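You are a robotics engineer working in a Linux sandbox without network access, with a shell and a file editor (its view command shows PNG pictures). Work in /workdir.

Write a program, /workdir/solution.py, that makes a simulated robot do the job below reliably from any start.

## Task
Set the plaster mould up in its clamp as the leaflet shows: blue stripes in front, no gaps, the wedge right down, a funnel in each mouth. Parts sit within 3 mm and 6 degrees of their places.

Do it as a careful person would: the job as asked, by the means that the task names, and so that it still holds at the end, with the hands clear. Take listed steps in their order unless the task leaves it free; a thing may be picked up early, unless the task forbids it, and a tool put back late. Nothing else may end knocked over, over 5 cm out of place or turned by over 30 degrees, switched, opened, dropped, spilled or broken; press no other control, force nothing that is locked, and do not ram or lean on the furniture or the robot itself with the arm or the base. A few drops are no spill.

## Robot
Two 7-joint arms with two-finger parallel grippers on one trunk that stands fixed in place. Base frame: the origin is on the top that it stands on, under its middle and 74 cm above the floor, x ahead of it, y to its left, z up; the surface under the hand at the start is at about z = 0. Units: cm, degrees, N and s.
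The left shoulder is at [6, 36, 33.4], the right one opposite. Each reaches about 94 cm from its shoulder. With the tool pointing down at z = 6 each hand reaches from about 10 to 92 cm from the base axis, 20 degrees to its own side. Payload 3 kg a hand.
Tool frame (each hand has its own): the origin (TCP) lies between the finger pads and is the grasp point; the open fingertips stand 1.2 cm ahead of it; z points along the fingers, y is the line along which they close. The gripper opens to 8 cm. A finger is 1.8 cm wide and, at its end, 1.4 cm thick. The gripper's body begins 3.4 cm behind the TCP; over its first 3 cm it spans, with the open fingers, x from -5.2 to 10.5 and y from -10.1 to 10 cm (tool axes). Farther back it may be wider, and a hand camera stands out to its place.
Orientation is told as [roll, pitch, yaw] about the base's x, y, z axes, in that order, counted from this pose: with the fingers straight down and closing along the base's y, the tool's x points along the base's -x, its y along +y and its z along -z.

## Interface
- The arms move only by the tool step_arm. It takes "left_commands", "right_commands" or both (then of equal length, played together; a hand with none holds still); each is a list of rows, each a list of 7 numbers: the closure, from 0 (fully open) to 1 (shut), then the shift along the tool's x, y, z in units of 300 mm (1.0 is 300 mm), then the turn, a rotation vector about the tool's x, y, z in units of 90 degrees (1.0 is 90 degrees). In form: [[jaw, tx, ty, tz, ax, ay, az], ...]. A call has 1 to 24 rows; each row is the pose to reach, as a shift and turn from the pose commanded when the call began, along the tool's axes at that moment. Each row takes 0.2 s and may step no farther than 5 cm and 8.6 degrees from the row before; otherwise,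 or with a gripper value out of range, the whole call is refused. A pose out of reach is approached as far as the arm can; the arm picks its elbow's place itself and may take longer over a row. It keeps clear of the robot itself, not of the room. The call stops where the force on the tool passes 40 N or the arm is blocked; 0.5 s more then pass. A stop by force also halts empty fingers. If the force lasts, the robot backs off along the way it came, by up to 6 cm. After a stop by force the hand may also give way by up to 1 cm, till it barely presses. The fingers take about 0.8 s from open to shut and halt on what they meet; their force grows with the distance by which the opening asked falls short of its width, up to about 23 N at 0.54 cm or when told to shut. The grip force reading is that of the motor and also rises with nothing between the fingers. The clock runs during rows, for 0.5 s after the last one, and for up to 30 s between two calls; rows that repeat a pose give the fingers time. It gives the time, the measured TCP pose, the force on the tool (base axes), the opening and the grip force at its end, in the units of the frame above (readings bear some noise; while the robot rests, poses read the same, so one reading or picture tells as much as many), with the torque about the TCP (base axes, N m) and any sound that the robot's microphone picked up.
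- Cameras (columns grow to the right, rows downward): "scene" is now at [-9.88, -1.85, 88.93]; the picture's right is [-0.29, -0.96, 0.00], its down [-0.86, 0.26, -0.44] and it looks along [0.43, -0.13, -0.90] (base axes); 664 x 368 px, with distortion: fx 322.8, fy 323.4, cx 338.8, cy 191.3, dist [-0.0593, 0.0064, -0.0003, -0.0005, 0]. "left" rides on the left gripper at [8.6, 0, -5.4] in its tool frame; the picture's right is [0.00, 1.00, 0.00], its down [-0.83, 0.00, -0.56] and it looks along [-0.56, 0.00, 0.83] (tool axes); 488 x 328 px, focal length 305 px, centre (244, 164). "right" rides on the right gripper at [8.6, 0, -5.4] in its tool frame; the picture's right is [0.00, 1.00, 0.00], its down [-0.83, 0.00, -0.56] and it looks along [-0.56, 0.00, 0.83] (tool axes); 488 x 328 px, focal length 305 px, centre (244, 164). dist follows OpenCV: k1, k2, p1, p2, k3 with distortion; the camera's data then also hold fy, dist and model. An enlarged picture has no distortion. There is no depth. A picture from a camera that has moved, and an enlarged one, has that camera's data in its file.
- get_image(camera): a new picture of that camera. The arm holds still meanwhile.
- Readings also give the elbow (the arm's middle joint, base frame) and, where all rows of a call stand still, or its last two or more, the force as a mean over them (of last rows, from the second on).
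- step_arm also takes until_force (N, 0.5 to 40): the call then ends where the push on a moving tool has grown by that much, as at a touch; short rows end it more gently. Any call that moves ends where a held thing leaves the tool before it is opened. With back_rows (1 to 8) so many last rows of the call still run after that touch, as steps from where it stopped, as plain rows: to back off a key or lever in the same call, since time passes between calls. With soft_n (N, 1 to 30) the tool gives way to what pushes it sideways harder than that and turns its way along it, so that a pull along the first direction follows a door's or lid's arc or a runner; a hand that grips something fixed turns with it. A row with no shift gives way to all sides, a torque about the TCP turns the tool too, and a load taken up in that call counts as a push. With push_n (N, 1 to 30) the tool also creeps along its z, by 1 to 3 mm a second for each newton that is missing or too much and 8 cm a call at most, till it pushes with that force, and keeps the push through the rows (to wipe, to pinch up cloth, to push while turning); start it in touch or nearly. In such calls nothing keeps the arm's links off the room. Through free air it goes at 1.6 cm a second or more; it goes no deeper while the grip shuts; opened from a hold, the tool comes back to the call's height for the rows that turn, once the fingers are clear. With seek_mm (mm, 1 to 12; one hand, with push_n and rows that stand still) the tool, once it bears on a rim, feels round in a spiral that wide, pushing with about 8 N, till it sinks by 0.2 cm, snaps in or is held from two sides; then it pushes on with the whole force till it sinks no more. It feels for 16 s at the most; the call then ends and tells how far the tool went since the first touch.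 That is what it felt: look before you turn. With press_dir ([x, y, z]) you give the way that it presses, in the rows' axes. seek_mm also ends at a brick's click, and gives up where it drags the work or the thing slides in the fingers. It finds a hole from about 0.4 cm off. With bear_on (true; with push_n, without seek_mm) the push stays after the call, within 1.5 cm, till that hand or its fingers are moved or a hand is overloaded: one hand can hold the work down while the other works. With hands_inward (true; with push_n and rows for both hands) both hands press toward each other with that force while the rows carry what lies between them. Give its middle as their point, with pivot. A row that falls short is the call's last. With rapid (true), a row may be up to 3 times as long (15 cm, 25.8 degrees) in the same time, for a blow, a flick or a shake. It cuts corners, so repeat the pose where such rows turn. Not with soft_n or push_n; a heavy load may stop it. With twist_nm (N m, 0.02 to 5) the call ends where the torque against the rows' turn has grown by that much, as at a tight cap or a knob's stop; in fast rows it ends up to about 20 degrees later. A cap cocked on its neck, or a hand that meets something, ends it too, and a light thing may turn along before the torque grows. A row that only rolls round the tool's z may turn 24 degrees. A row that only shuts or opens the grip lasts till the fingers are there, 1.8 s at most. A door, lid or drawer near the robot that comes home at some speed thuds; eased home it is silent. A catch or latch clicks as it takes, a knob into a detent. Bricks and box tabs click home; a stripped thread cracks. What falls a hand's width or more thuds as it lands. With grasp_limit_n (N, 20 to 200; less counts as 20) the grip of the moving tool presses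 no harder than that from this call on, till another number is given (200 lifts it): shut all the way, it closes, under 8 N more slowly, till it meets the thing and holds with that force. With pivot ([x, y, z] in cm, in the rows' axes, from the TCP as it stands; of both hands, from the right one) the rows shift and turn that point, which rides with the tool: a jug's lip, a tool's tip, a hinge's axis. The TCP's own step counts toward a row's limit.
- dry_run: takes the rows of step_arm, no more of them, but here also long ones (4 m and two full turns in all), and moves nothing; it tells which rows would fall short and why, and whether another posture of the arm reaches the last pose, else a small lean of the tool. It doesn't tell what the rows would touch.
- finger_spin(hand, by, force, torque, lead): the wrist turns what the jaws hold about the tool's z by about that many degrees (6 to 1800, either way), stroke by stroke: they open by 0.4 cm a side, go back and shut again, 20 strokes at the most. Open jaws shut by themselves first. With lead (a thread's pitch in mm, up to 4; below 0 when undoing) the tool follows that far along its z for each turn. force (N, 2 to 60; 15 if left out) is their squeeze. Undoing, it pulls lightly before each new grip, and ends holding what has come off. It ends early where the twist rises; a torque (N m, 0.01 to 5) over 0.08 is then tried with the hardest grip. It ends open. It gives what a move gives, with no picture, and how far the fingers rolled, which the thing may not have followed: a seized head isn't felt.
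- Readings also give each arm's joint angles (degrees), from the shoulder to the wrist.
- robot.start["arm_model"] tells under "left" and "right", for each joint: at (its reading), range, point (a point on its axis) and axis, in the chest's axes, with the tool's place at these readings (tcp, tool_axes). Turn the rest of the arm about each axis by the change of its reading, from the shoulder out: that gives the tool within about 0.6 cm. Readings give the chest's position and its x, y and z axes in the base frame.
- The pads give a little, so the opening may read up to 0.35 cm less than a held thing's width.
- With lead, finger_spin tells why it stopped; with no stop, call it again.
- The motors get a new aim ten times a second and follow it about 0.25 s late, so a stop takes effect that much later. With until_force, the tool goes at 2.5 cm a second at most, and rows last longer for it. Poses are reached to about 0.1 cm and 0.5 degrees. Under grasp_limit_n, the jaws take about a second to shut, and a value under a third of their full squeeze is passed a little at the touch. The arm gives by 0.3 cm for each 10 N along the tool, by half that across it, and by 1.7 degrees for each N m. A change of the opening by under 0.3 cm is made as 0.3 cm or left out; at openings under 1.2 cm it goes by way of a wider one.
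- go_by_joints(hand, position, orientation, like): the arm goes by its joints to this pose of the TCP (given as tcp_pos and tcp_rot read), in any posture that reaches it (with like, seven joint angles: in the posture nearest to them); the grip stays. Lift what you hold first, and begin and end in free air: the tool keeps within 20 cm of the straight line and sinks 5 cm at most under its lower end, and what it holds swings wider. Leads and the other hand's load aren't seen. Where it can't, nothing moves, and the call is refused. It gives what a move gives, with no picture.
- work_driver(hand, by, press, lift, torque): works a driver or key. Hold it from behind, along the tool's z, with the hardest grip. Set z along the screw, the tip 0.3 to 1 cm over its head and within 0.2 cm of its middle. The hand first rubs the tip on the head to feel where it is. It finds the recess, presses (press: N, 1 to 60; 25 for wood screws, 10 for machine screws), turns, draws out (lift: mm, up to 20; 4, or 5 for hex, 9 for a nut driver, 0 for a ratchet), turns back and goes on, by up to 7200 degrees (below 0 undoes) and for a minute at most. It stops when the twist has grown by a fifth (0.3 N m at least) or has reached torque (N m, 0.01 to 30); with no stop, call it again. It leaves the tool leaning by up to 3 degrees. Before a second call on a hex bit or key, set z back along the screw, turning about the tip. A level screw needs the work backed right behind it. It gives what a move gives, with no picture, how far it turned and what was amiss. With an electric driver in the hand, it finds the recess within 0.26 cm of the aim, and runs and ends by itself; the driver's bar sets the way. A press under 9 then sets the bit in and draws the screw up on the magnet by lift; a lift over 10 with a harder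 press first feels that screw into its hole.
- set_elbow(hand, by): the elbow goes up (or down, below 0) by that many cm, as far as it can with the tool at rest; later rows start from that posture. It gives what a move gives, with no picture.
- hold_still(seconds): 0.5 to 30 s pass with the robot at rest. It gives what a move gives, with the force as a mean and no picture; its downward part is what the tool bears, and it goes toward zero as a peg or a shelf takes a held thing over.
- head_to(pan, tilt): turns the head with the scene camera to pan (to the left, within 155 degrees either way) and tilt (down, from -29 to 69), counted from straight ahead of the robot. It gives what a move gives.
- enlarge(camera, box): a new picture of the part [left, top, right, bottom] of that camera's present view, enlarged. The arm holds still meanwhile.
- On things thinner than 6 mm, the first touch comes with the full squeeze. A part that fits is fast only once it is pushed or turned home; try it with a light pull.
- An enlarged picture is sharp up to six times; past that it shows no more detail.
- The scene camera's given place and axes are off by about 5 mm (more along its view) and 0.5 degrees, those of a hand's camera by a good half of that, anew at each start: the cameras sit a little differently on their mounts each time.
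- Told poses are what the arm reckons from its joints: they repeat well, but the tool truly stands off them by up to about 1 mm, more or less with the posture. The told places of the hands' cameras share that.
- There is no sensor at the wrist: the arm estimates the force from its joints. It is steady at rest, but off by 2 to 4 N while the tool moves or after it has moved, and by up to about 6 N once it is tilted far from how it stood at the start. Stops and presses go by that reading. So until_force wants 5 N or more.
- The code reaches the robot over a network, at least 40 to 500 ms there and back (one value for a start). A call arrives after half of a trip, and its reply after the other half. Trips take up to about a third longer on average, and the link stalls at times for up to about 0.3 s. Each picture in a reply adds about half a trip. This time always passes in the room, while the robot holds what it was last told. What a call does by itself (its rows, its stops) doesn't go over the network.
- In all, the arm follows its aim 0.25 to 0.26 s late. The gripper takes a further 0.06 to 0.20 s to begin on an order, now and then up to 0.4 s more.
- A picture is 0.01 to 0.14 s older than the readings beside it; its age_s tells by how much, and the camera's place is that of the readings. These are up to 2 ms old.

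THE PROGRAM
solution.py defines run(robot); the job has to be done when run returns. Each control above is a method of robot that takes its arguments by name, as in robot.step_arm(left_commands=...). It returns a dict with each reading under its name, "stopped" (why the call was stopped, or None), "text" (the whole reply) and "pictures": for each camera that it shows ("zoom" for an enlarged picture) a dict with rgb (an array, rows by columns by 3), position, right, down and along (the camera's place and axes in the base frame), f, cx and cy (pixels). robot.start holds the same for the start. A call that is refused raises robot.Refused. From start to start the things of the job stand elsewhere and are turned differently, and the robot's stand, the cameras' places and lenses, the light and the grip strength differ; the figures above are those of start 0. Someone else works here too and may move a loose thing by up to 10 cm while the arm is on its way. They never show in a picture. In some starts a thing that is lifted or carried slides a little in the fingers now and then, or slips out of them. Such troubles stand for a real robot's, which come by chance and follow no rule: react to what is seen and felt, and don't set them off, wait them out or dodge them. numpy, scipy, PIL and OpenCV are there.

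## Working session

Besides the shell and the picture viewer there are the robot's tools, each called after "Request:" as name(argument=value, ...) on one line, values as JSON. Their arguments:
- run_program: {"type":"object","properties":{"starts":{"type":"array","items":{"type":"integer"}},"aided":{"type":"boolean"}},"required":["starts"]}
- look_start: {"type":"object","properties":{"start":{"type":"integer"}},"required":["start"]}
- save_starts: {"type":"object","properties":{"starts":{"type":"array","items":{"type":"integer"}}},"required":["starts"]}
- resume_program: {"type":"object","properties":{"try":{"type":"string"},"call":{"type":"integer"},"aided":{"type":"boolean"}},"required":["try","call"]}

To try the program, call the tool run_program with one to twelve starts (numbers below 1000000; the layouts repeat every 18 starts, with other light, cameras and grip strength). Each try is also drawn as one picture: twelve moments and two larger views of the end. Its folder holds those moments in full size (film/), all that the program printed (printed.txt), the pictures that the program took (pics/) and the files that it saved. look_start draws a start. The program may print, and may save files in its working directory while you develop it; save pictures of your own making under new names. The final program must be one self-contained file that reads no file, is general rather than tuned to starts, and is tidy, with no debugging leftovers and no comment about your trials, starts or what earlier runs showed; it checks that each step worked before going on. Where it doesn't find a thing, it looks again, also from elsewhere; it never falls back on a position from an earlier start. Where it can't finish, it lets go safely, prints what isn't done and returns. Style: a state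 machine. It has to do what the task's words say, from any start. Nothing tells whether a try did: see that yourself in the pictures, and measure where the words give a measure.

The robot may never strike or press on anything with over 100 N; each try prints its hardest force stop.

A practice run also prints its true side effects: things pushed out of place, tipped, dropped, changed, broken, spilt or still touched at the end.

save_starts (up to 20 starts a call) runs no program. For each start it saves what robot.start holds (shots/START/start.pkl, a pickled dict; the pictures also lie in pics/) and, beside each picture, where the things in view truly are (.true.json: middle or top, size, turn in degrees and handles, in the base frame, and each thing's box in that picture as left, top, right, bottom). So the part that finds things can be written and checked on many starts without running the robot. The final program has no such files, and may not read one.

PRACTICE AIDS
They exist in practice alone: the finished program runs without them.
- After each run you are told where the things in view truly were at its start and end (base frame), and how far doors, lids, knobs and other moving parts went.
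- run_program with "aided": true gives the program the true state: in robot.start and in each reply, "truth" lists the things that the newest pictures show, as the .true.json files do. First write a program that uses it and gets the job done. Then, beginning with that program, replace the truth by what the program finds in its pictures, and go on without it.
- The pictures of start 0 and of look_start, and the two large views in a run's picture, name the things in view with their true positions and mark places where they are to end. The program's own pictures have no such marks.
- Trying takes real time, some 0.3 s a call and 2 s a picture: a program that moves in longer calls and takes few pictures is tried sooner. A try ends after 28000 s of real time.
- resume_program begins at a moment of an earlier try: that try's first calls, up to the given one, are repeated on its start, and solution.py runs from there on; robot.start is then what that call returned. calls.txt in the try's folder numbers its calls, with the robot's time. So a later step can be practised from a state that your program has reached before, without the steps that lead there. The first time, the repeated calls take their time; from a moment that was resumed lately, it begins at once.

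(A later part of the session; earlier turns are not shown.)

View /workdir/v/m0.png

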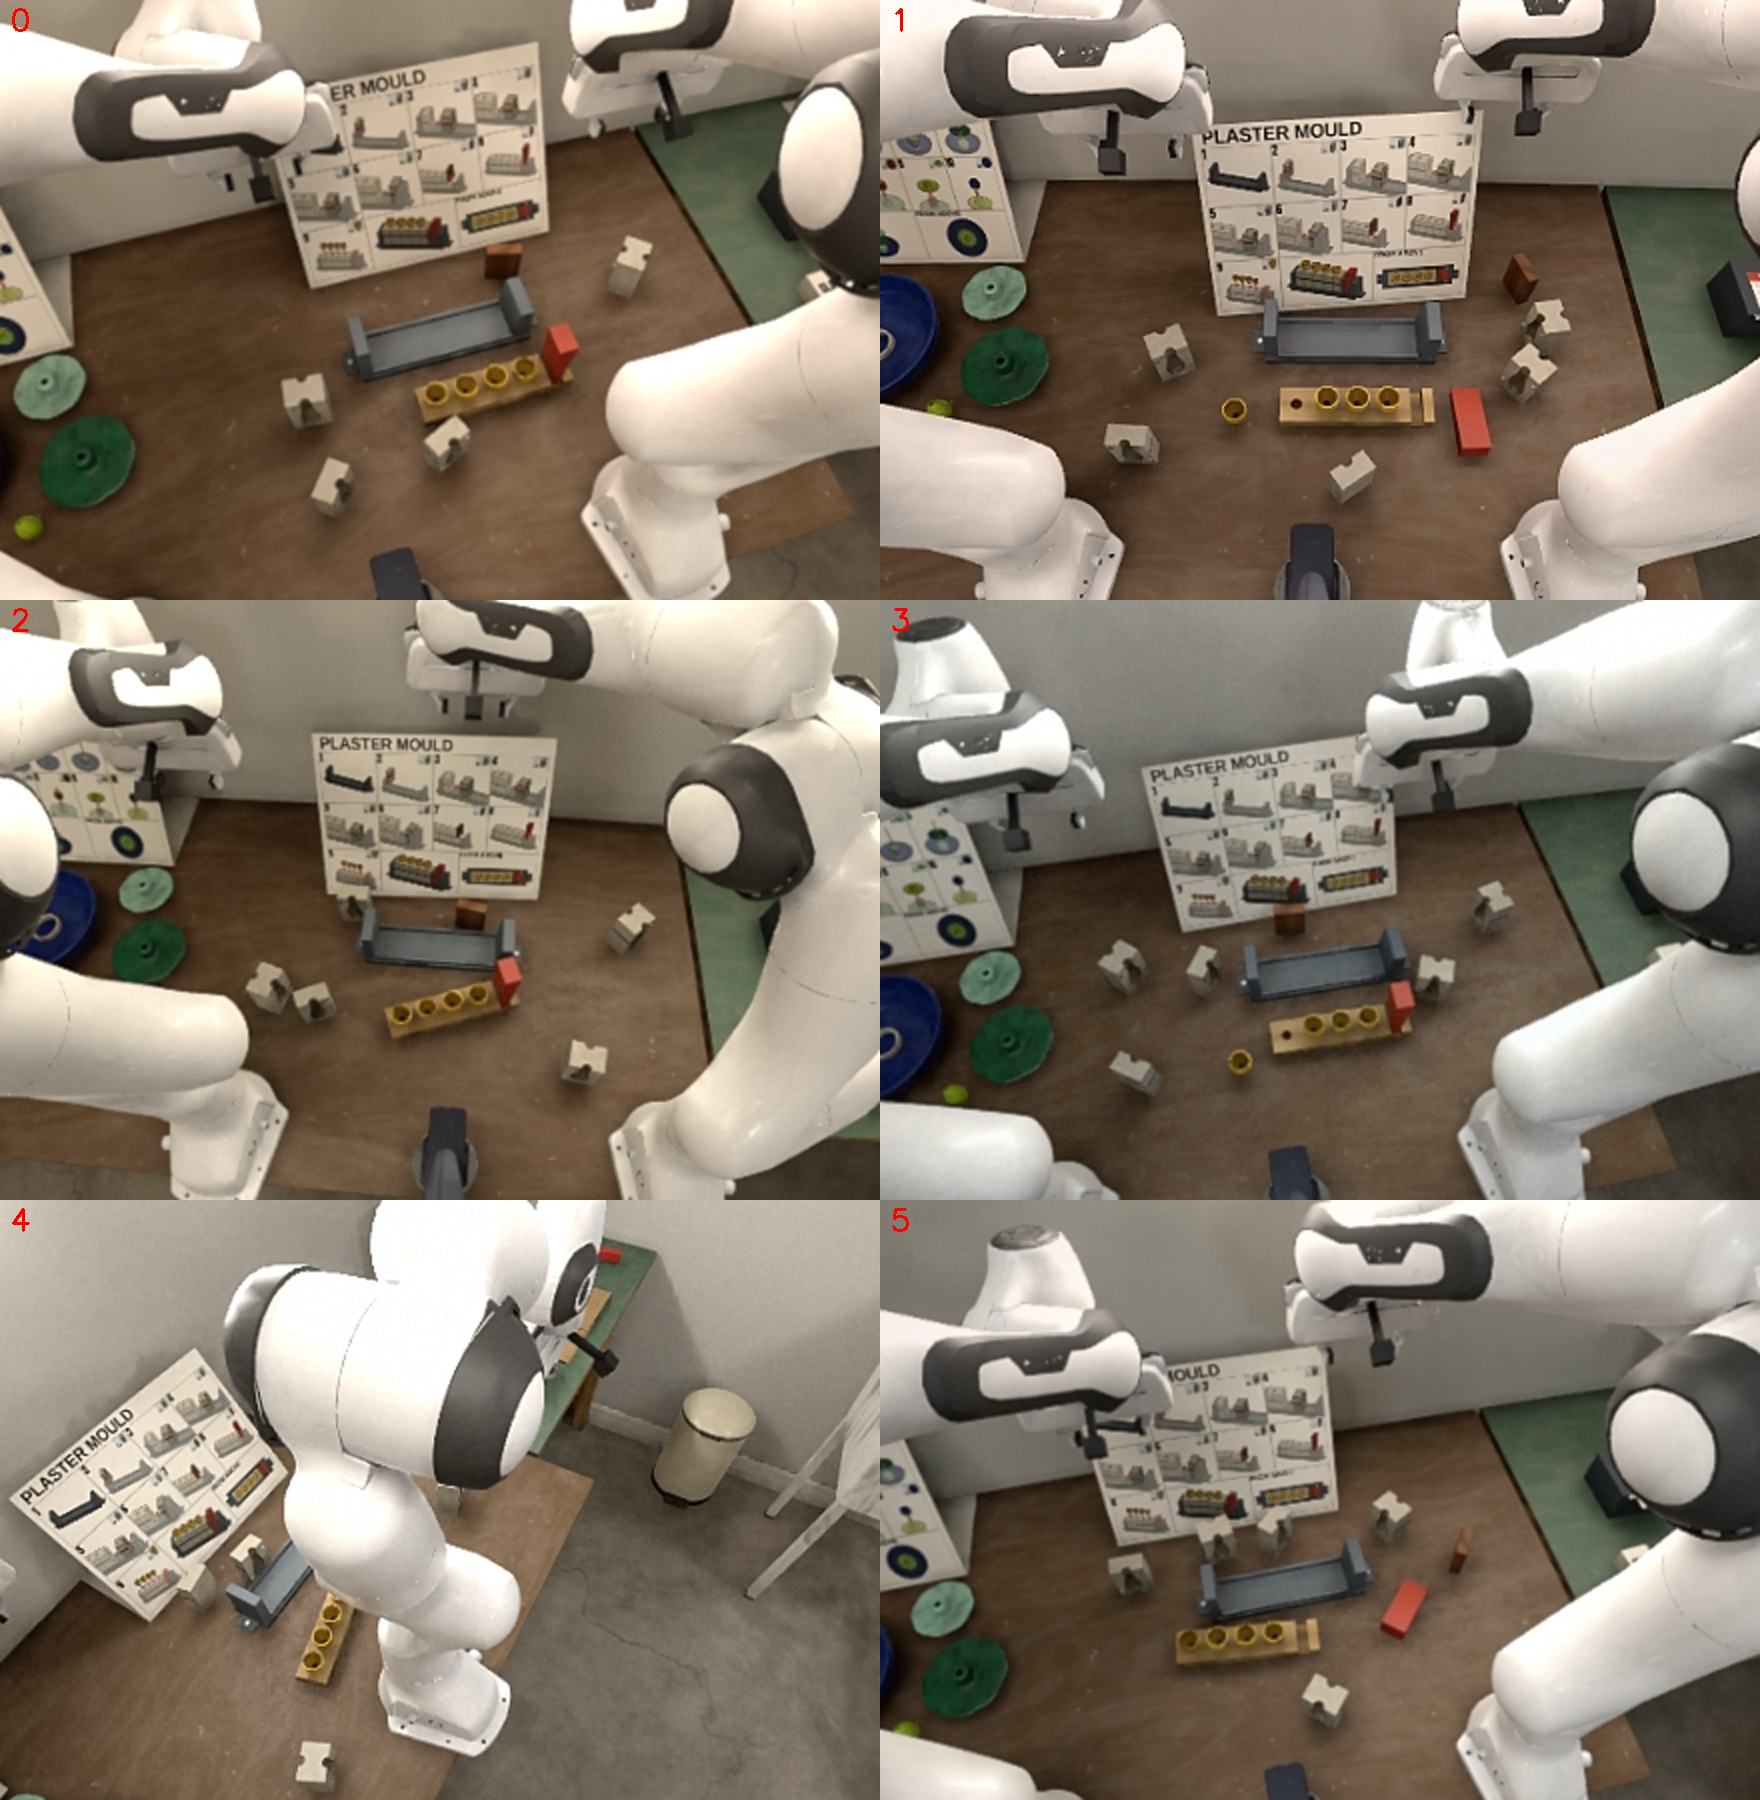

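View /workdir/v/m1.png

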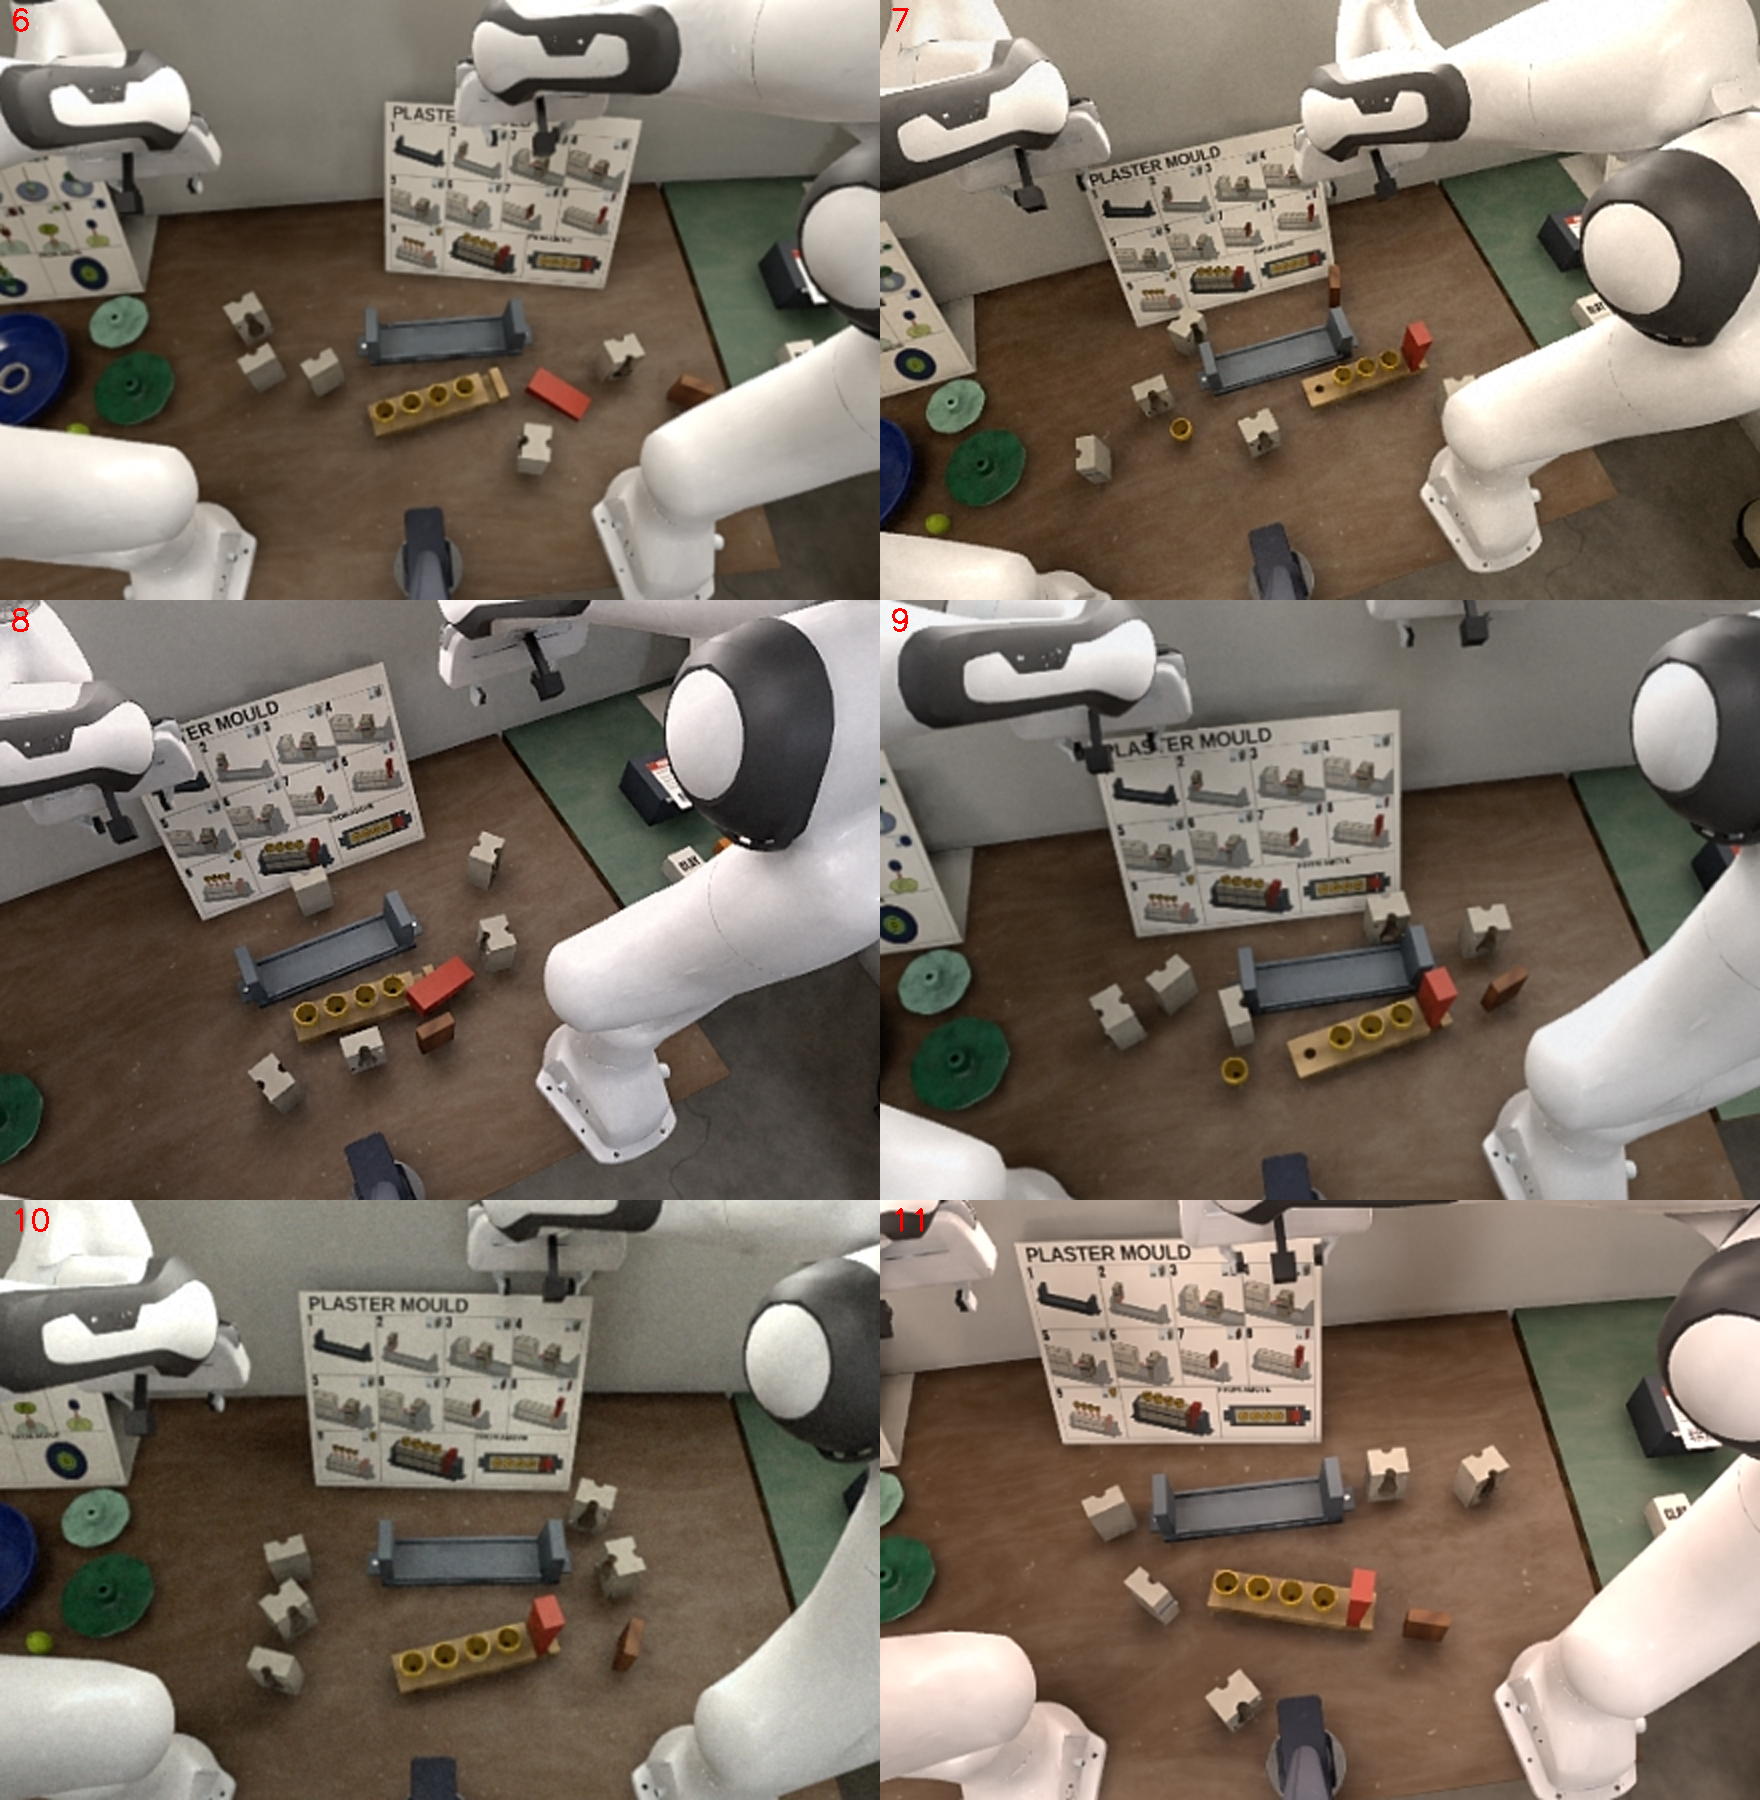

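View /workdir/v/m2.png

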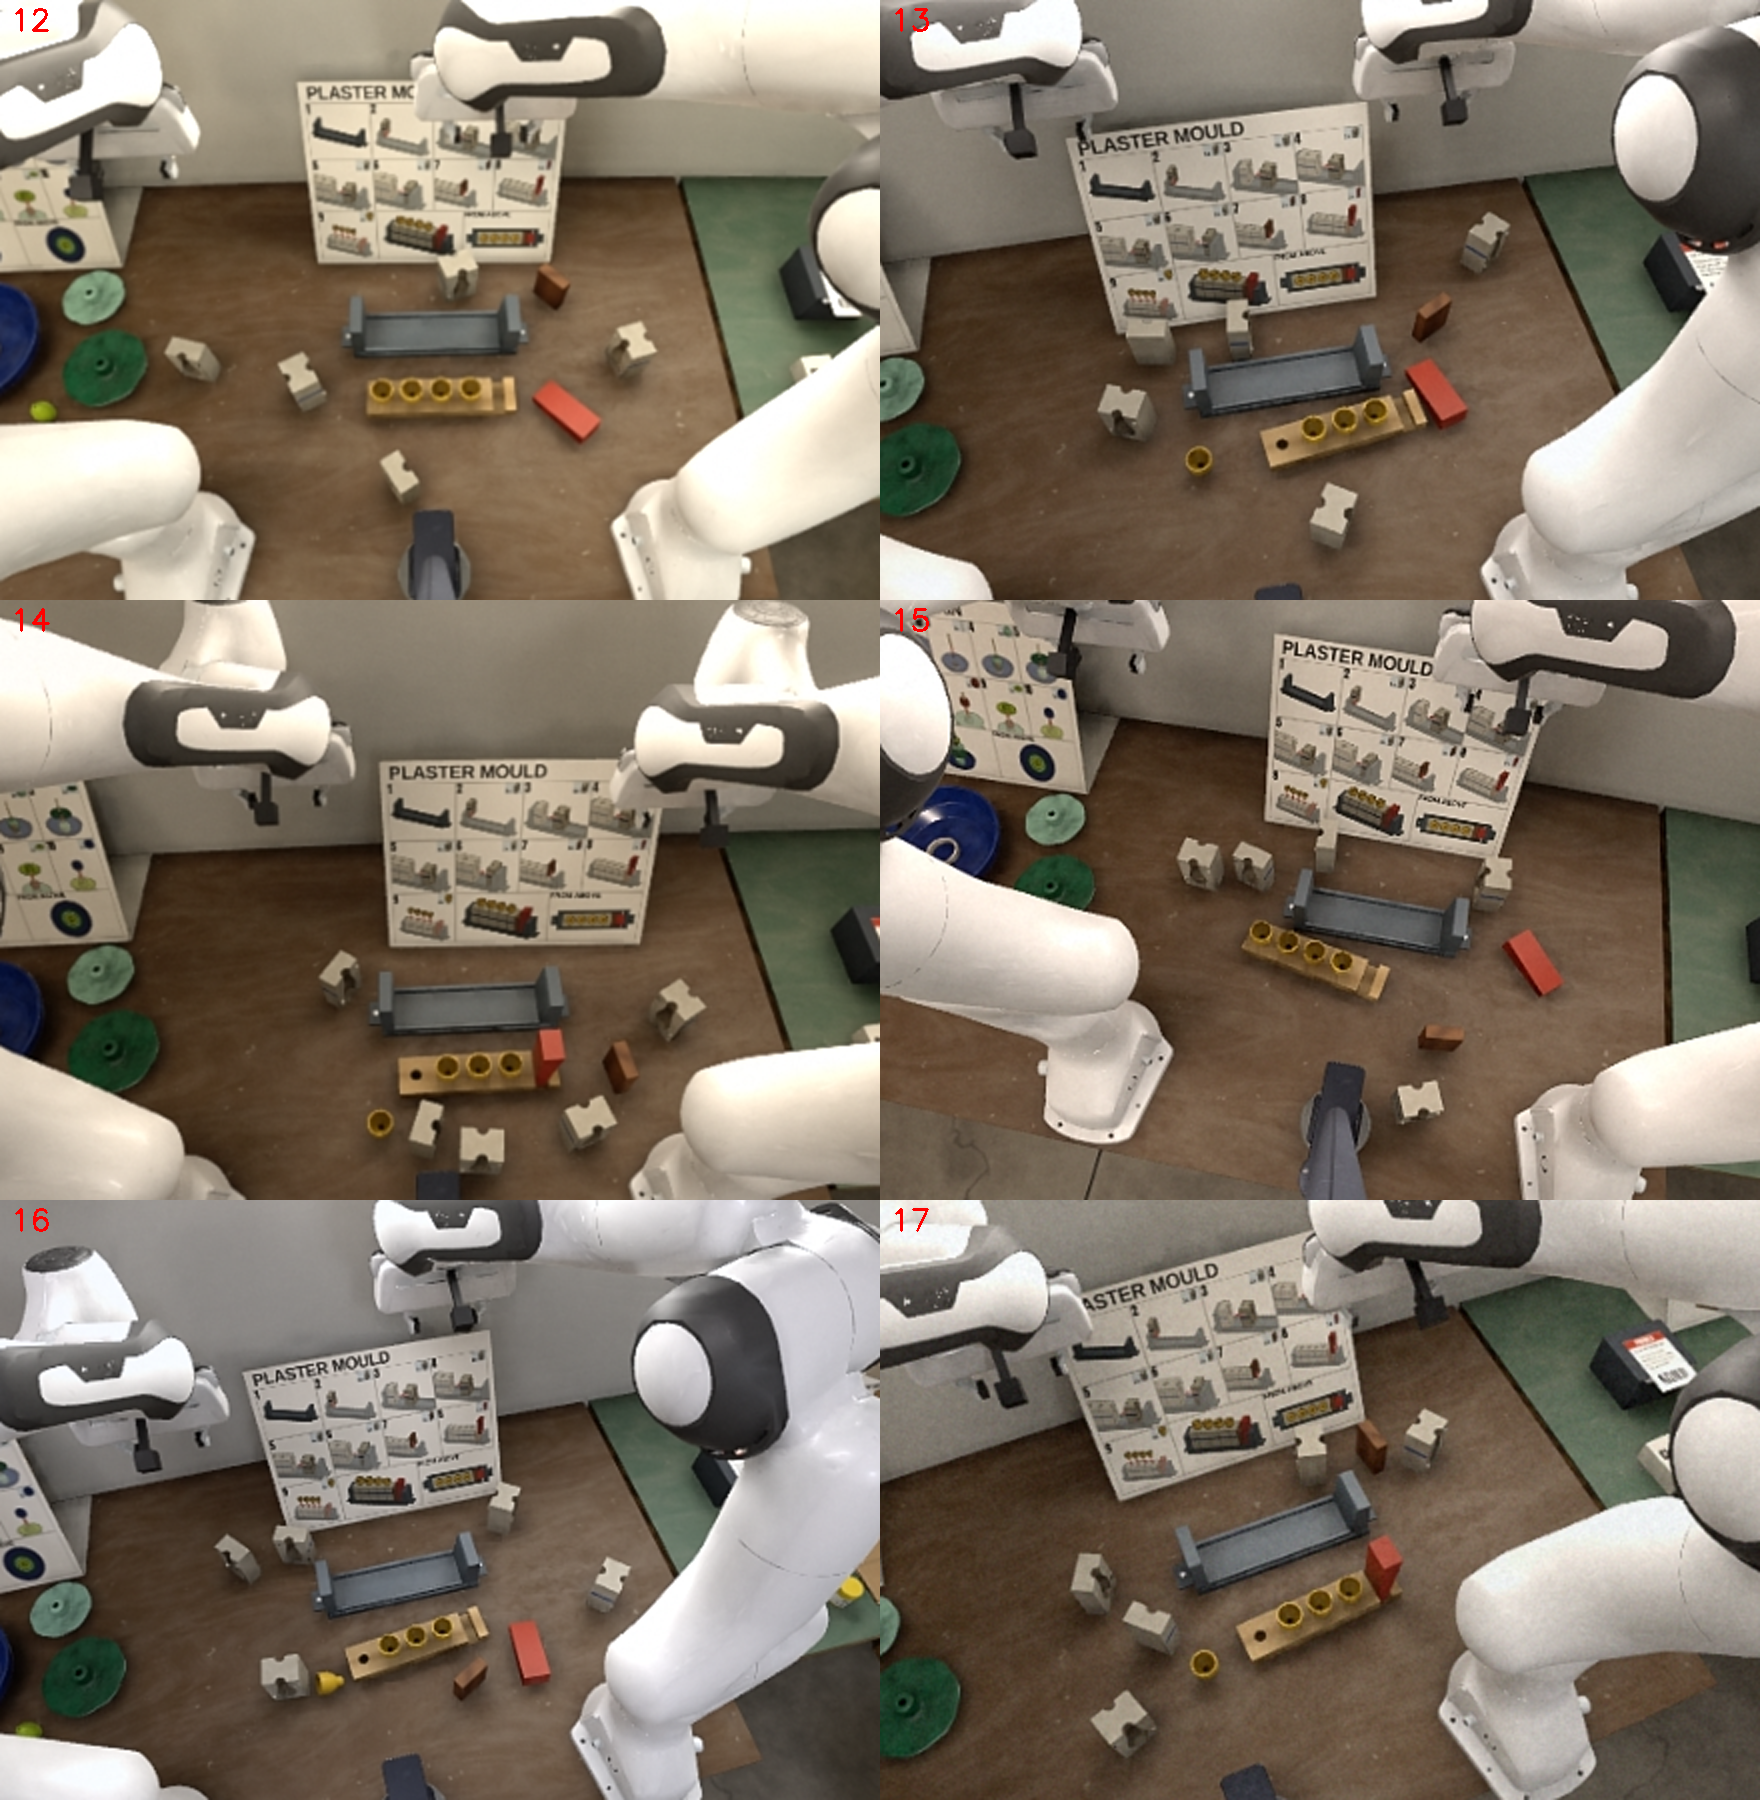

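```bash
cd /workdir; cat > solution.py <<'E'
import numpy as np, pickle
def run(robot):
    print([m for m in dir(robot) if not m.startswith('_')])
    print(robot.start.get('truth'))
    out=[]
    # leaflet in start 10: px (270..415, 45..145)
    for box in [(268,55,345,100),(340,55,418,100),(270,95,345,146),(340,95,416,146),(298,150,410,200),(310,190,420,255),(235,160,300,255),(395,135,455,240)]:
        r=robot.enlarge(camera='scene',box=list(box))
        print(r['text'])
        print({k:(v if k!='rgb' else v.shape) for k,v in r['pictures']['zoom'].items()})
    r=robot.step_arm(left_commands=[[0,0.1,0,0,0,0,0]])
    print(r['text'], list(r.keys()), r['pictures'].keys())
    r=robot.dry_run(left_commands=[[0,0.5,0,0,0,0,0],[0,0.5,0,0,0,0,1.9],[0,0.5,0,0,0,0,3]])
    print(r)
    r=robot.get_image(camera='left')
    print(r['text'], list(r.keys()), r['pictures'].keys())
    r=robot.head_to(pan=0,tilt=60)
    print(r['text'], list(r.keys()), r['pictures'].keys())
    r=robot.hold_still(seconds=0.5)
    print(r['text'], list(r.keys()), r['pictures'].keys())
    r=robot.enlarge(camera='left',box=[100,50,344,214])
    print(r['text'], list(r.keys()), r['pictures'].keys())
    print({k:(v if k!='rgb' else v.shape) for k,v in r['pictures']['zoom'].items()})
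E
```

```text
(no output)
```

Request:
run_program(starts=[10], aided=true)

```text
start 10: the program ran to its end; ended at 6 s after 14 calls; force stops 0; side effects: none; picture: runs/003_start10/film.png
truly, at the start (base frame, cm): keyed mould end middle [20.6, 21.5, 3.9], turned 164.0 degrees; middle mould piece middle [36.1, -27.9, 3.9], turned 103.0 degrees; middle mould piece middle [29.6, 20.4, 3.9], turned -140.0 degrees; middle mould piece middle [46.8, -25.2, 3.9], turned 160.0 degrees; socketed mould end middle [38.2, 21.1, 3.9], turned -163.0 degrees; pressure block middle [23.9, -27.8, 3.5], turned -109.0 degrees; red wedge middle [26.1, -15.6, 5.7], turned -76.0 degrees; slip funnel middle [21.4, 2.7, 2.9], turned -76.0 degrees; slip funnel middle [22.6, -1.8, 2.9], turned -76.0 degrees; slip funnel middle [23.7, -6.3, 2.9], turned -76.0 degrees; slip funnel middle [24.8, -10.7, 2.9], turned -76.0 degrees; leaflet middle [63.2, -2.5, 13.3], turned -92.0 degrees; large fountain dish middle [34.5, 49.5, 1.3], turned -90.0 degrees; middle fountain dish middle [48.5, 54.5, 1.3], turned -90.0 degrees; bud spout middle [26.5, 58.0, 1.9], turned 90.0 degrees
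truly, at the end (base frame, cm): keyed mould end middle [20.6, 21.5, 3.9], turned 164.0 degrees; middle mould piece middle [36.1, -27.9, 3.9], turned 103.0 degrees; middle mould piece middle [29.6, 20.4, 3.9], turned -140.0 degrees; middle mould piece middle [46.8, -25.2, 3.9], turned 160.0 degrees; socketed mould end middle [38.2, 21.1, 3.9], turned -163.0 degrees; pressure block middle [23.9, -27.8, 3.5], turned -109.0 degrees; red wedge middle [26.1, -15.6, 5.7], turned -76.0 degrees; slip funnel middle [21.4, 2.7, 2.9], turned -76.0 degrees; slip funnel middle [22.6, -1.8, 2.9], turned -76.0 degrees; slip funnel middle [23.7, -6.3, 2.9], turned -76.0 degrees; slip funnel middle [24.8, -10.7, 2.9], turned -76.0 degrees; leaflet middle [63.2, -2.5, 13.3], turned -92.0 degrees; large fountain dish middle [34.5, 49.5, 1.3], turned -90.0 degrees; middle fountain dish middle [48.5, 54.5, 1.3], turned -90.0 degrees; bud spout middle [26.5, 58.0, 1.9], turned 90.0 degrees
ow: [-0.9, 36.11, 65.3]
right_tcp_pos: [66.23, -15.41, 29.78]
right_tcp_rot: [0.2, -0.2, -0.2]
right_force: [-1.3, 0.1, 0.7]
right_wrist_torque: [-0.03, -0.12, -0.01]
right_gripper_width: 7.99
right_grasp_force: 0.1
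right_joint angles: [14.8, 16.8, 4.4, 101.3, -1.4, 61.7, 20.0]
right_elbow: [22.28, -31.01, 61.32]
chest position: [-0.01, 0.0, 33.41]
chest axes: [[1.0, 0.0, 0.0], [0.0, 1.0, 0.0], [0.0, 0.0, 1.0]]
head pan, tilt: [-0.1, 59.9] ['stopped', 'text', 'clock', 'left_tcp_pos', 'left_tcp_rot', 'left_force', 'left_wrist_torque', 'left_gripper_width', 'left_grasp_force', 'left_joint angles', 'left_elbow', 'right_tcp_pos', 'right_tcp_rot', 'right_force', 'right_wrist_torque', 'right_gripper_width', 'right_grasp_force', 'right_joint angles', 'right_elbow', 'chest position', 'chest axes', 'head pan, tilt', 'truth', 'pictures'] dict_keys([])
clock: 5.3
left_tcp_pos: [43.7, 30.9, 29.17]
left_tcp_rot: [0.0, 0.0, 0.0]
left_force: [2.3, -1.2, -0.1]
left_mean force: [2.3, -1.01, -0.12]
left_wrist_torque: [0.34, 0.33, -0.06]
left_gripper_width: 7.99
left_grasp_force: 0.0
left_joint angles: [4.4, -26.8, 3.3, 152.0, 1.8, 54.8, 6.2]
left_elbow: [-0.9, 36.11, 65.3]
right_tcp_pos: [66.23, -15.41, 29.78]
right_tcp_rot: [0.2, -0.2, -0.2]
right_force: [-1.2, 0.1, 0.7]
right_mean force: [-1.27, 0.12, 0.73]
right_wrist_torque: [-0.02, -0.11, 0.0]
right_gripper_width: 7.99
right_grasp_force: 0.0
right_joint angles: [14.8, 16.8, 4.4, 101.3, -1.4, 61.7, 20.0]
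right_elbow: [22.28, -31.01, 61.32]
chest position: [-0.01, 0.0, 33.41]
chest axes: [[1.0, 0.0, 0.0], [0.0, 1.0, 0.0], [0.0, 0.0, 1.0]]
head pan, tilt: [-0.1, 59.9] ['stopped', 'text', 'clock', 'left_tcp_pos', 'left_tcp_rot', 'left_force', 'left_mean force', 'left_wrist_torque', 'left_gripper_width', 'left_grasp_force', 'left_joint angles', 'left_elbow', 'right_tcp_pos', 'right_tcp_rot', 'right_force', 'right_mean force', 'right_wrist_torque', 'right_gripper_width', 'right_grasp_force', 'right_joint angles', 'right_elbow', 'chest position', 'chest axes', 'head pan, tilt', 'truth', 'pictures'] dict_keys([])
2.00 times; it has an f, cx and cy of its own ['stopped', 'text', '2.00 times; it has an f, cx and cy of its own', 'truth', 'pictures'] dict_keys(['zoom'])
{'position': array([35.07, 31.02, 34.62]), 'right': array([ 1.6e-03,  1.0e+00, -9.0e-04]), 'down': array([ 8.270e-01, -8.000e-04,  5.623e-01]), 'along': array([ 0.5623, -0.0017, -0.827 ]), 'f': 609.3, 'cx': 288.0, 'cy': 228.0, 'age_s': 0.051, 'rgb': (328, 488, 3)}
```

```bash
cd /workdir; ls -R runs/003_start10; cat runs/003_start10/calls.txt; head -c 12000 runs/003_start10/printed.txt
```

```text
runs/003_start10:
calls.txt
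film
film.png
pics
printed.txt
solution.py

runs/003_start10/film:
00_0s.png
01_0s.png
02_0s.png
03_5s.png
04_5s.png
05_5s.png
06_5s.png
07_5s.png
08_5s.png
09_6s.png
10_6s.png
11_6s.png

runs/003_start10/pics:
000_left.json
000_left.png
000_right.json
000_right.png
000_scene.json
000_scene.png
001_zoom.json
001_zoom.png
002_zoom.json
002_zoom.png
003_zoom.json
003_zoom.png
004_zoom.json
004_zoom.png
005_zoom.json
005_zoom.png
006_zoom.json
006_zoom.png
007_zoom.json
007_zoom.png
008_zoom.json
008_zoom.png
011_left.json
011_left.png
015_zoom.json
015_zoom.png
1 0.1 s enlarge
2 0.3 s enlarge
3 0.6 s enlarge
4 0.8 s enlarge
5 1.0 s enlarge
6 1.2 s enlarge
7 1.5 s enlarge
8 1.7 s enlarge
9 2.6 s step_arm
10 2.8 s dry_run
11 2.9 s get_image
12 4.2 s head_to
13 5.3 s hold_still
14 5.5 s enlarge
['Refused', 'start']
[{'name': 'keyed mould end', 'centre': [20.6, 21.5, 3.9], 'size': [3.3, 5.6, 7.8], 'yaw': 164.0, 'tilt': 0, 'foot_top_z': [0.0, 7.8]}, {'name': 'middle mould piece', 'centre': [36.1, -27.9, 3.9], 'size': [4.5, 5.6, 7.8], 'yaw': 103.0, 'tilt': 0, 'foot_top_z': [0.0, 7.8]}, {'name': 'middle mould piece', 'centre': [29.6, 20.4, 3.9], 'size': [4.5, 5.6, 7.8], 'yaw': -140.0, 'tilt': 0, 'foot_top_z': [0.0, 7.8]}, {'name': 'middle mould piece', 'centre': [46.8, -25.2, 3.9], 'size': [4.5, 5.6, 7.8], 'yaw': 160.0, 'tilt': 0, 'foot_top_z': [0.0, 7.8]}, {'name': 'socketed mould end', 'centre': [38.2, 21.1, 3.9], 'size': [3.0, 5.6, 7.8], 'yaw': -163.0, 'tilt': 0, 'foot_top_z': [0.0, 7.8]}, {'name': 'pressure block', 'centre': [23.9, -27.8, 3.5], 'size': [2.0, 5.6, 7.0], 'yaw': -109.0, 'tilt': 0, 'foot_top_z': [0.0, 7.0]}, {'name': 'red wedge', 'centre': [26.1, -15.6, 5.7], 'size': [2.9, 4.4, 10.4], 'yaw': -76.0, 'tilt': 0, 'foot_top_z': [0.5, 10.9]}, {'name': 'slip funnel', 'centre':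 [21.4, 2.7, 2.9], 'size': [3.5, 3.5, 4.0], 'yaw': -76.0, 'tilt': 0, 'foot_top_z': [0.9, 4.9]}, {'name': 'slip funnel', 'centre': [22.6, -1.8, 2.9], 'size': [3.5, 3.5, 4.0], 'yaw': -76.0, 'tilt': 0, 'foot_top_z': [0.9, 4.9]}, {'name': 'slip funnel', 'centre': [23.7, -6.3, 2.9], 'size': [3.5, 3.5, 4.0], 'yaw': -76.0, 'tilt': 0, 'foot_top_z': [0.9, 4.9]}, {'name': 'slip funnel', 'centre': [24.8, -10.7, 2.9], 'size': [3.5, 3.5, 4.0], 'yaw': -76.0, 'tilt': 0, 'foot_top_z': [0.9, 4.9]}, {'name': 'leaflet', 'centre': [63.2, -2.5, 13.3], 'size': [42.0, 19.3, 26.5], 'yaw': -92.0, 'tilt': 0, 'foot_top_z': [0.0, 26.5]}, {'name': 'large fountain dish', 'centre': [34.5, 49.5, 1.3], 'size': [14.0, 14.0, 2.6], 'yaw': -90.0, 'tilt': 0, 'foot_top_z': [0.0, 2.6]}, {'name': 'middle fountain dish', 'centre': [48.5, 54.5, 1.3], 'size': [10.8, 10.8, 2.6], 'yaw': -90.0, 'tilt': 0, 'foot_top_z': [0.0, 2.6]}, {'name': 'bud spout', 'centre': [26.5, 58.0, 1.9], 'size': [3.1, 3.1, 3.7], 'yaw': 90.0, 'tilt': 0, 'foot_top_z': [0.0, 3.7]}]
8.00 times; it has an f, cx and cy of its own
{'position': array([-9.53, -0.14, 88.99]), 'right': array([-0.0214, -0.9998,  0.    ]), 'down': array([-0.8915,  0.0191, -0.4526]), 'along': array([ 0.4525, -0.0097, -0.8917]), 'f': 2609.2, 'cx': 593.4, 'cy': 1102.2, 'age_s': 0.026, 'rgb': (370, 664, 3)}
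7.97 times; it has an f, cx and cy of its own
{'position': array([-9.53, -0.14, 88.99]), 'right': array([-0.0214, -0.9998,  0.    ]), 'down': array([-0.8915,  0.0191, -0.4526]), 'along': array([ 0.4525, -0.0097, -0.8917]), 'f': 2599.1, 'cx': 6.8, 'cy': 1099.3, 'age_s': 0.022, 'rgb': (370, 664, 3)}
7.19 times; it has an f, cx and cy of its own
{'position': array([-9.53, -0.14, 88.99]), 'right': array([-0.0214, -0.9998,  0.    ]), 'down': array([-0.8915,  0.0191, -0.4526]), 'along': array([ 0.4525, -0.0097, -0.8917]), 'f': 2344.6, 'cx': 558.5, 'cy': 695.8, 'age_s': 0.051, 'rgb': (370, 664, 3)}
7.18 times; it has an f, cx and cy of its own
{'position': array([-9.53, -0.14, 88.99]), 'right': array([-0.0214, -0.9998,  0.    ]), 'down': array([-0.8915,  0.0191, -0.4526]), 'along': array([ 0.4525, -0.0097, -0.8917]), 'f': 2340.5, 'cx': 48.2, 'cy': 695.3, 'age_s': 0.047, 'rgb': (370, 664, 3)}
5.91 times; it has an f, cx and cy of its own
{'position': array([-9.53, -0.14, 88.99]), 'right': array([-0.0214, -0.9998,  0.    ]), 'down': array([-0.8915,  0.0191, -0.4526]), 'along': array([ 0.4525, -0.0097, -0.8917]), 'f': 1926.9, 'cx': 241.5, 'cy': 281.4, 'age_s': 0.052, 'rgb': (370, 664, 3)}
5.67 times; it has an f, cx and cy of its own
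{'position': array([-9.53, -0.14, 88.99]), 'right': array([-0.0214, -0.9998,  0.    ]), 'down': array([-0.8915,  0.0191, -0.4526]), 'along': array([ 0.4525, -0.0097, -0.8917]), 'f': 1849.9, 'cx': 182.0, 'cy': 7.1, 'age_s': 0.038, 'rgb': (370, 664, 3)}
3.87 times; it has an f, cx and cy of its own
{'position': array([-9.53, -0.14, 88.99]), 'right': array([-0.0214, -0.9998,  0.    ]), 'down': array([-0.8915,  0.0191, -0.4526]), 'along': array([ 0.4525, -0.0097, -0.8917]), 'f': 1264.0, 'cx': 609.9, 'cy': 121.7, 'age_s': 0.033, 'rgb': (370, 664, 3)}
3.50 times; it has an f, cx and cy of its own
{'position': array([-9.53, -0.14, 88.99]), 'right': array([-0.0214, -0.9998,  0.    ]), 'down': array([-0.8915,  0.0191, -0.4526]), 'along': array([ 0.4525, -0.0097, -0.8917]), 'f': 1141.4, 'cx': 28.1, 'cy': 198.5, 'age_s': 0.029, 'rgb': (370, 664, 3)}
clock: 2.6
left_tcp_pos: [43.65, 30.9, 29.16]
left_tcp_rot: [0.0, -0.1, -0.1]
left_force: [2.3, -0.9, -0.1]
left_wrist_torque: [0.3, 0.33, -0.08]
left_gripper_width: 7.99
left_grasp_force: 0.1
left_joint angles: [4.4, -26.9, 3.3, 152.2, 1.8, 54.6, 6.2]
left_elbow: [-1.0, 36.08, 65.31]
right_tcp_pos: [66.24, -15.42, 29.78]
right_tcp_rot: [0.2, -0.2, -0.2]
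right_force: [-1.3, 0.2, 0.8]
right_wrist_torque: [-0.04, -0.12, 0.0]
right_gripper_width: 7.99
right_grasp_force: 0.0
right_joint angles: [14.8, 16.8, 4.4, 101.3, -1.4, 61.7, 20.0]
right_elbow: [22.28, -31.01, 61.32]
left joints allow a turn about the tool's z of: [260.0, -160.0]
chest position: [0.0, 0.0, 33.41]
chest axes: [[1.0, -0.0001, 0.0], [0.0001, 1.0, 0.0], [0.0, 0.0, 1.0]]
head pan, tilt: [-1.2, 63.1] ['stopped', 'text', 'clock', 'left_tcp_pos', 'left_tcp_rot', 'left_force', 'left_wrist_torque', 'left_gripper_width', 'left_grasp_force', 'left_joint angles', 'left_elbow', 'right_tcp_pos', 'right_tcp_rot', 'right_force', 'right_wrist_torque', 'right_gripper_width', 'right_grasp_force', 'right_joint angles', 'right_elbow', "left joints allow a turn about the tool's z of", 'chest position', 'chest axes', 'head pan, tilt', 'truth', 'pictures'] dict_keys([])
{'stopped': None, 'text': 'every row is in reach', 'every row is in reach': '', 'truth': [{'name': 'keyed mould end', 'centre': [20.6, 21.5, 3.9], 'size': [3.3, 5.6, 7.8], 'yaw': 164.0, 'tilt': 0, 'foot_top_z': [0.0, 7.8]}, {'name': 'middle mould piece', 'centre': [36.1, -27.9, 3.9], 'size': [4.5, 5.6, 7.8], 'yaw': 103.0, 'tilt': 0, 'foot_top_z': [0.0, 7.8]}, {'name': 'middle mould piece', 'centre': [29.6, 20.4, 3.9], 'size': [4.5, 5.6, 7.8], 'yaw': -140.0, 'tilt': 0, 'foot_top_z': [0.0, 7.8]}, {'name': 'middle mould piece', 'centre': [46.8, -25.2, 3.9], 'size': [4.5, 5.6, 7.8], 'yaw': 160.0, 'tilt': 0, 'foot_top_z': [0.0, 7.8]}, {'name': 'socketed mould end', 'centre': [38.2, 21.1, 3.9], 'size': [3.0, 5.6, 7.8], 'yaw': -163.0, 'tilt': 0, 'foot_top_z': [0.0, 7.8]}, {'name': 'pressure block', 'centre': [23.9, -27.8, 3.5], 'size': [2.0, 5.6, 7.0], 'yaw': -109.0, 'tilt': 0, 'foot_top_z': [0.0, 7.0]}, {'name': 'red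 wedge', 'centre': [26.1, -15.6, 5.7], 'size': [2.9, 4.4, 10.4], 'yaw': -76.0, 'tilt': 0, 'foot_top_z': [0.5, 10.9]}, {'name': 'slip funnel', 'centre': [21.4, 2.7, 2.9], 'size': [3.5, 3.5, 4.0], 'yaw': -76.0, 'tilt': 0, 'foot_top_z': [0.9, 4.9]}, {'name': 'slip funnel', 'centre': [22.6, -1.8, 2.9], 'size': [3.5, 3.5, 4.0], 'yaw': -76.0, 'tilt': 0, 'foot_top_z': [0.9, 4.9]}, {'name': 'slip funnel', 'centre': [23.7, -6.3, 2.9], 'size': [3.5, 3.5, 4.0], 'yaw': -76.0, 'tilt': 0, 'foot_top_z': [0.9, 4.9]}, {'name': 'slip funnel', 'centre': [24.8, -10.7, 2.9], 'size': [3.5, 3.5, 4.0], 'yaw': -76.0, 'tilt': 0, 'foot_top_z': [0.9, 4.9]}, {'name': 'leaflet', 'centre': [63.2, -2.5, 13.3], 'size': [42.0, 19.3, 26.5], 'yaw': -92.0, 'tilt': 0, 'foot_top_z': [0.0, 26.5]}, {'name': 'large fountain dish', 'centre': [34.5, 49.5, 1.3], 'size': [14.0, 14.0, 2.6], 'yaw': -90.0, 'tilt': 0, 'foot_top_z': [0.0, 2.6]}, {'name': 'middle fountain dish', 'centre': [48.5, 54.5, 1.3], 'size': [10.8, 10.8, 2.6], 'yaw': -90.0, 'tilt': 0, 'foot_top_z': [0.0, 2.6]}, {'name': 'bud spout', 'centre': [26.5, 58.0, 1.9], 'size': [3.1, 3.1, 3.7], 'yaw': 90.0, 'tilt': 0, 'foot_top_z': [0.0, 3.7]}], 'pictures': {}}
taken ['stopped', 'text', 'taken', 'truth', 'pictures'] dict_keys(['left'])
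clock: 4.2
left_tcp_pos: [43.7, 30.9, 29.17]
left_tcp_rot: [0.0, 0.0, 0.0]
left_force: [2.1, -1.0, -0.1]
left_wrist_torque: [0.29, 0.31, -0.08]
left_gripper_width: 7.99
left_grasp_force: 0.0
left_joint angles: [4.4, -26.8, 3.3, 152.0, 1.8, 54.8, 6.2]
left_elbow: [-0.9, 36.11, 65.3]
right_tcp_pos: [66.23, -15.41, 29.78]
right_tcp_rot: [0.2, -0.2, -0.2]
right_force: [-1.3, 0.1, 0.7]
right_wrist_torque: [-0.03, -0.12, -0.01]
right_gripper_width: 7.99
right_grasp_force: 0.1
right_joint angles: [14.8, 16.8, 4.4, 101.3, -1.4, 61.7, 20.0]
right_elbow: [22.28, -31.01, 61.32]
chest position: [-0.01, 0.0, 33.41]
chest axes: [[1.0, 0.0, 0.0], [0.0, 1.0, 0.0], [0.0, 0.0, 1.0]]
head pan, tilt: [-0.1, 59.9] ['stopped', 'text', 'clock', 'left_tcp_pos', 'left_tcp_rot', 'left_force', 'left_wrist_torque', 'left_gripper_width', 'left_grasp_force', 'left_joint angles', 'left_elbow', 'right_tcp_pos', 'right_tcp_rot', 'right_force', 'right_wrist_torque', 'right_gripper_width', 'right_grasp_force', 'right_joint angles', 'right_elbow', 'chest position', 'chest axes', 'head pan, tilt', 'truth', 'pictures'] dict_keys([])
clock: 5.3
left_tcp_pos: [43.7, 30.9, 29.17]
left_tcp_rot: [0.0, 0.0, 0.0]
left_force: [2.3, -1.2, -0.1]
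left_mean force: [2.3, -1.01, -0.12]
left_wrist_torque: [0.34, 0.33, -0.06]
left_gripper_width: 7.99
left_grasp_force: 0.0
left_joint angles: [4.4, -26.8, 3.3, 152.0, 1.8, 54.8, 6.2]
left_elbow: [-0.9, 36.11, 65.3]
right_tcp_pos: [66.23, -15.41, 29.78]
right_tcp_rot: [0.2, -0.2, -0.2]
right_force: [-1.2, 0.1, 0.7]
right_mean force: [-1.27, 0.12, 0.73]
right_wrist_torque: [-0.02, -0.11, 0.0]
right_gripper_width: 7.99
right_grasp_force: 0.0
right_joint angles: [14.8, 16.8, 4.4, 101.3, -1.4, 61.7, 20.0]
right_elbow: [22.28, -31.01, 61.32]
chest position: [-0.01, 0.0, 33.41]
chest axes: [[1.0, 0.0, 0.0], [0.0, 1.0, 0.0], [0.0, 0.0, 1.0]]
head pan, tilt: [-0.1, 59.9] ['stopped', 'text', 'clock', 'left_tcp_pos', 'left_tcp_rot', 'left_force', 'left_mean force', 'left_wrist_torque', 'left_gripper_width', 'left_grasp_force', 'left_joint angles', 'left_elbow', 'right_tcp_pos', 'right_tcp_rot', 'right_force', 'right_mean force', 'right_wrist_torque', 'right_gripper_width', 'right_grasp_force', 'right_joint angles', 'right_elbow', 'chest position', 'chest axes', 'head pan, tilt', 'truth', 'pictures'] dict_keys([])
2.00 times; it has an f, cx and cy of its own ['stopped', 'text', '2.00 times; it has an f, cx and cy of its own', 'truth', 'pictures'] dict_keys(['zoom'])
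{'position': array([35.07, 31.02, 34.62]), 'right': array([ 1.6e-03,  1.0e+00, -9.0e-04]), 'down': array([ 8.270e-01, -8.000e-04,  5.623e-01]), 'along': array([ 0.5623, -0.0017, -0.827 ]), 'f': 609.3, 'cx': 288.0, 'cy': 228.0, 'age_s': 0.051, 'rgb': (328, 488, 3)}
```

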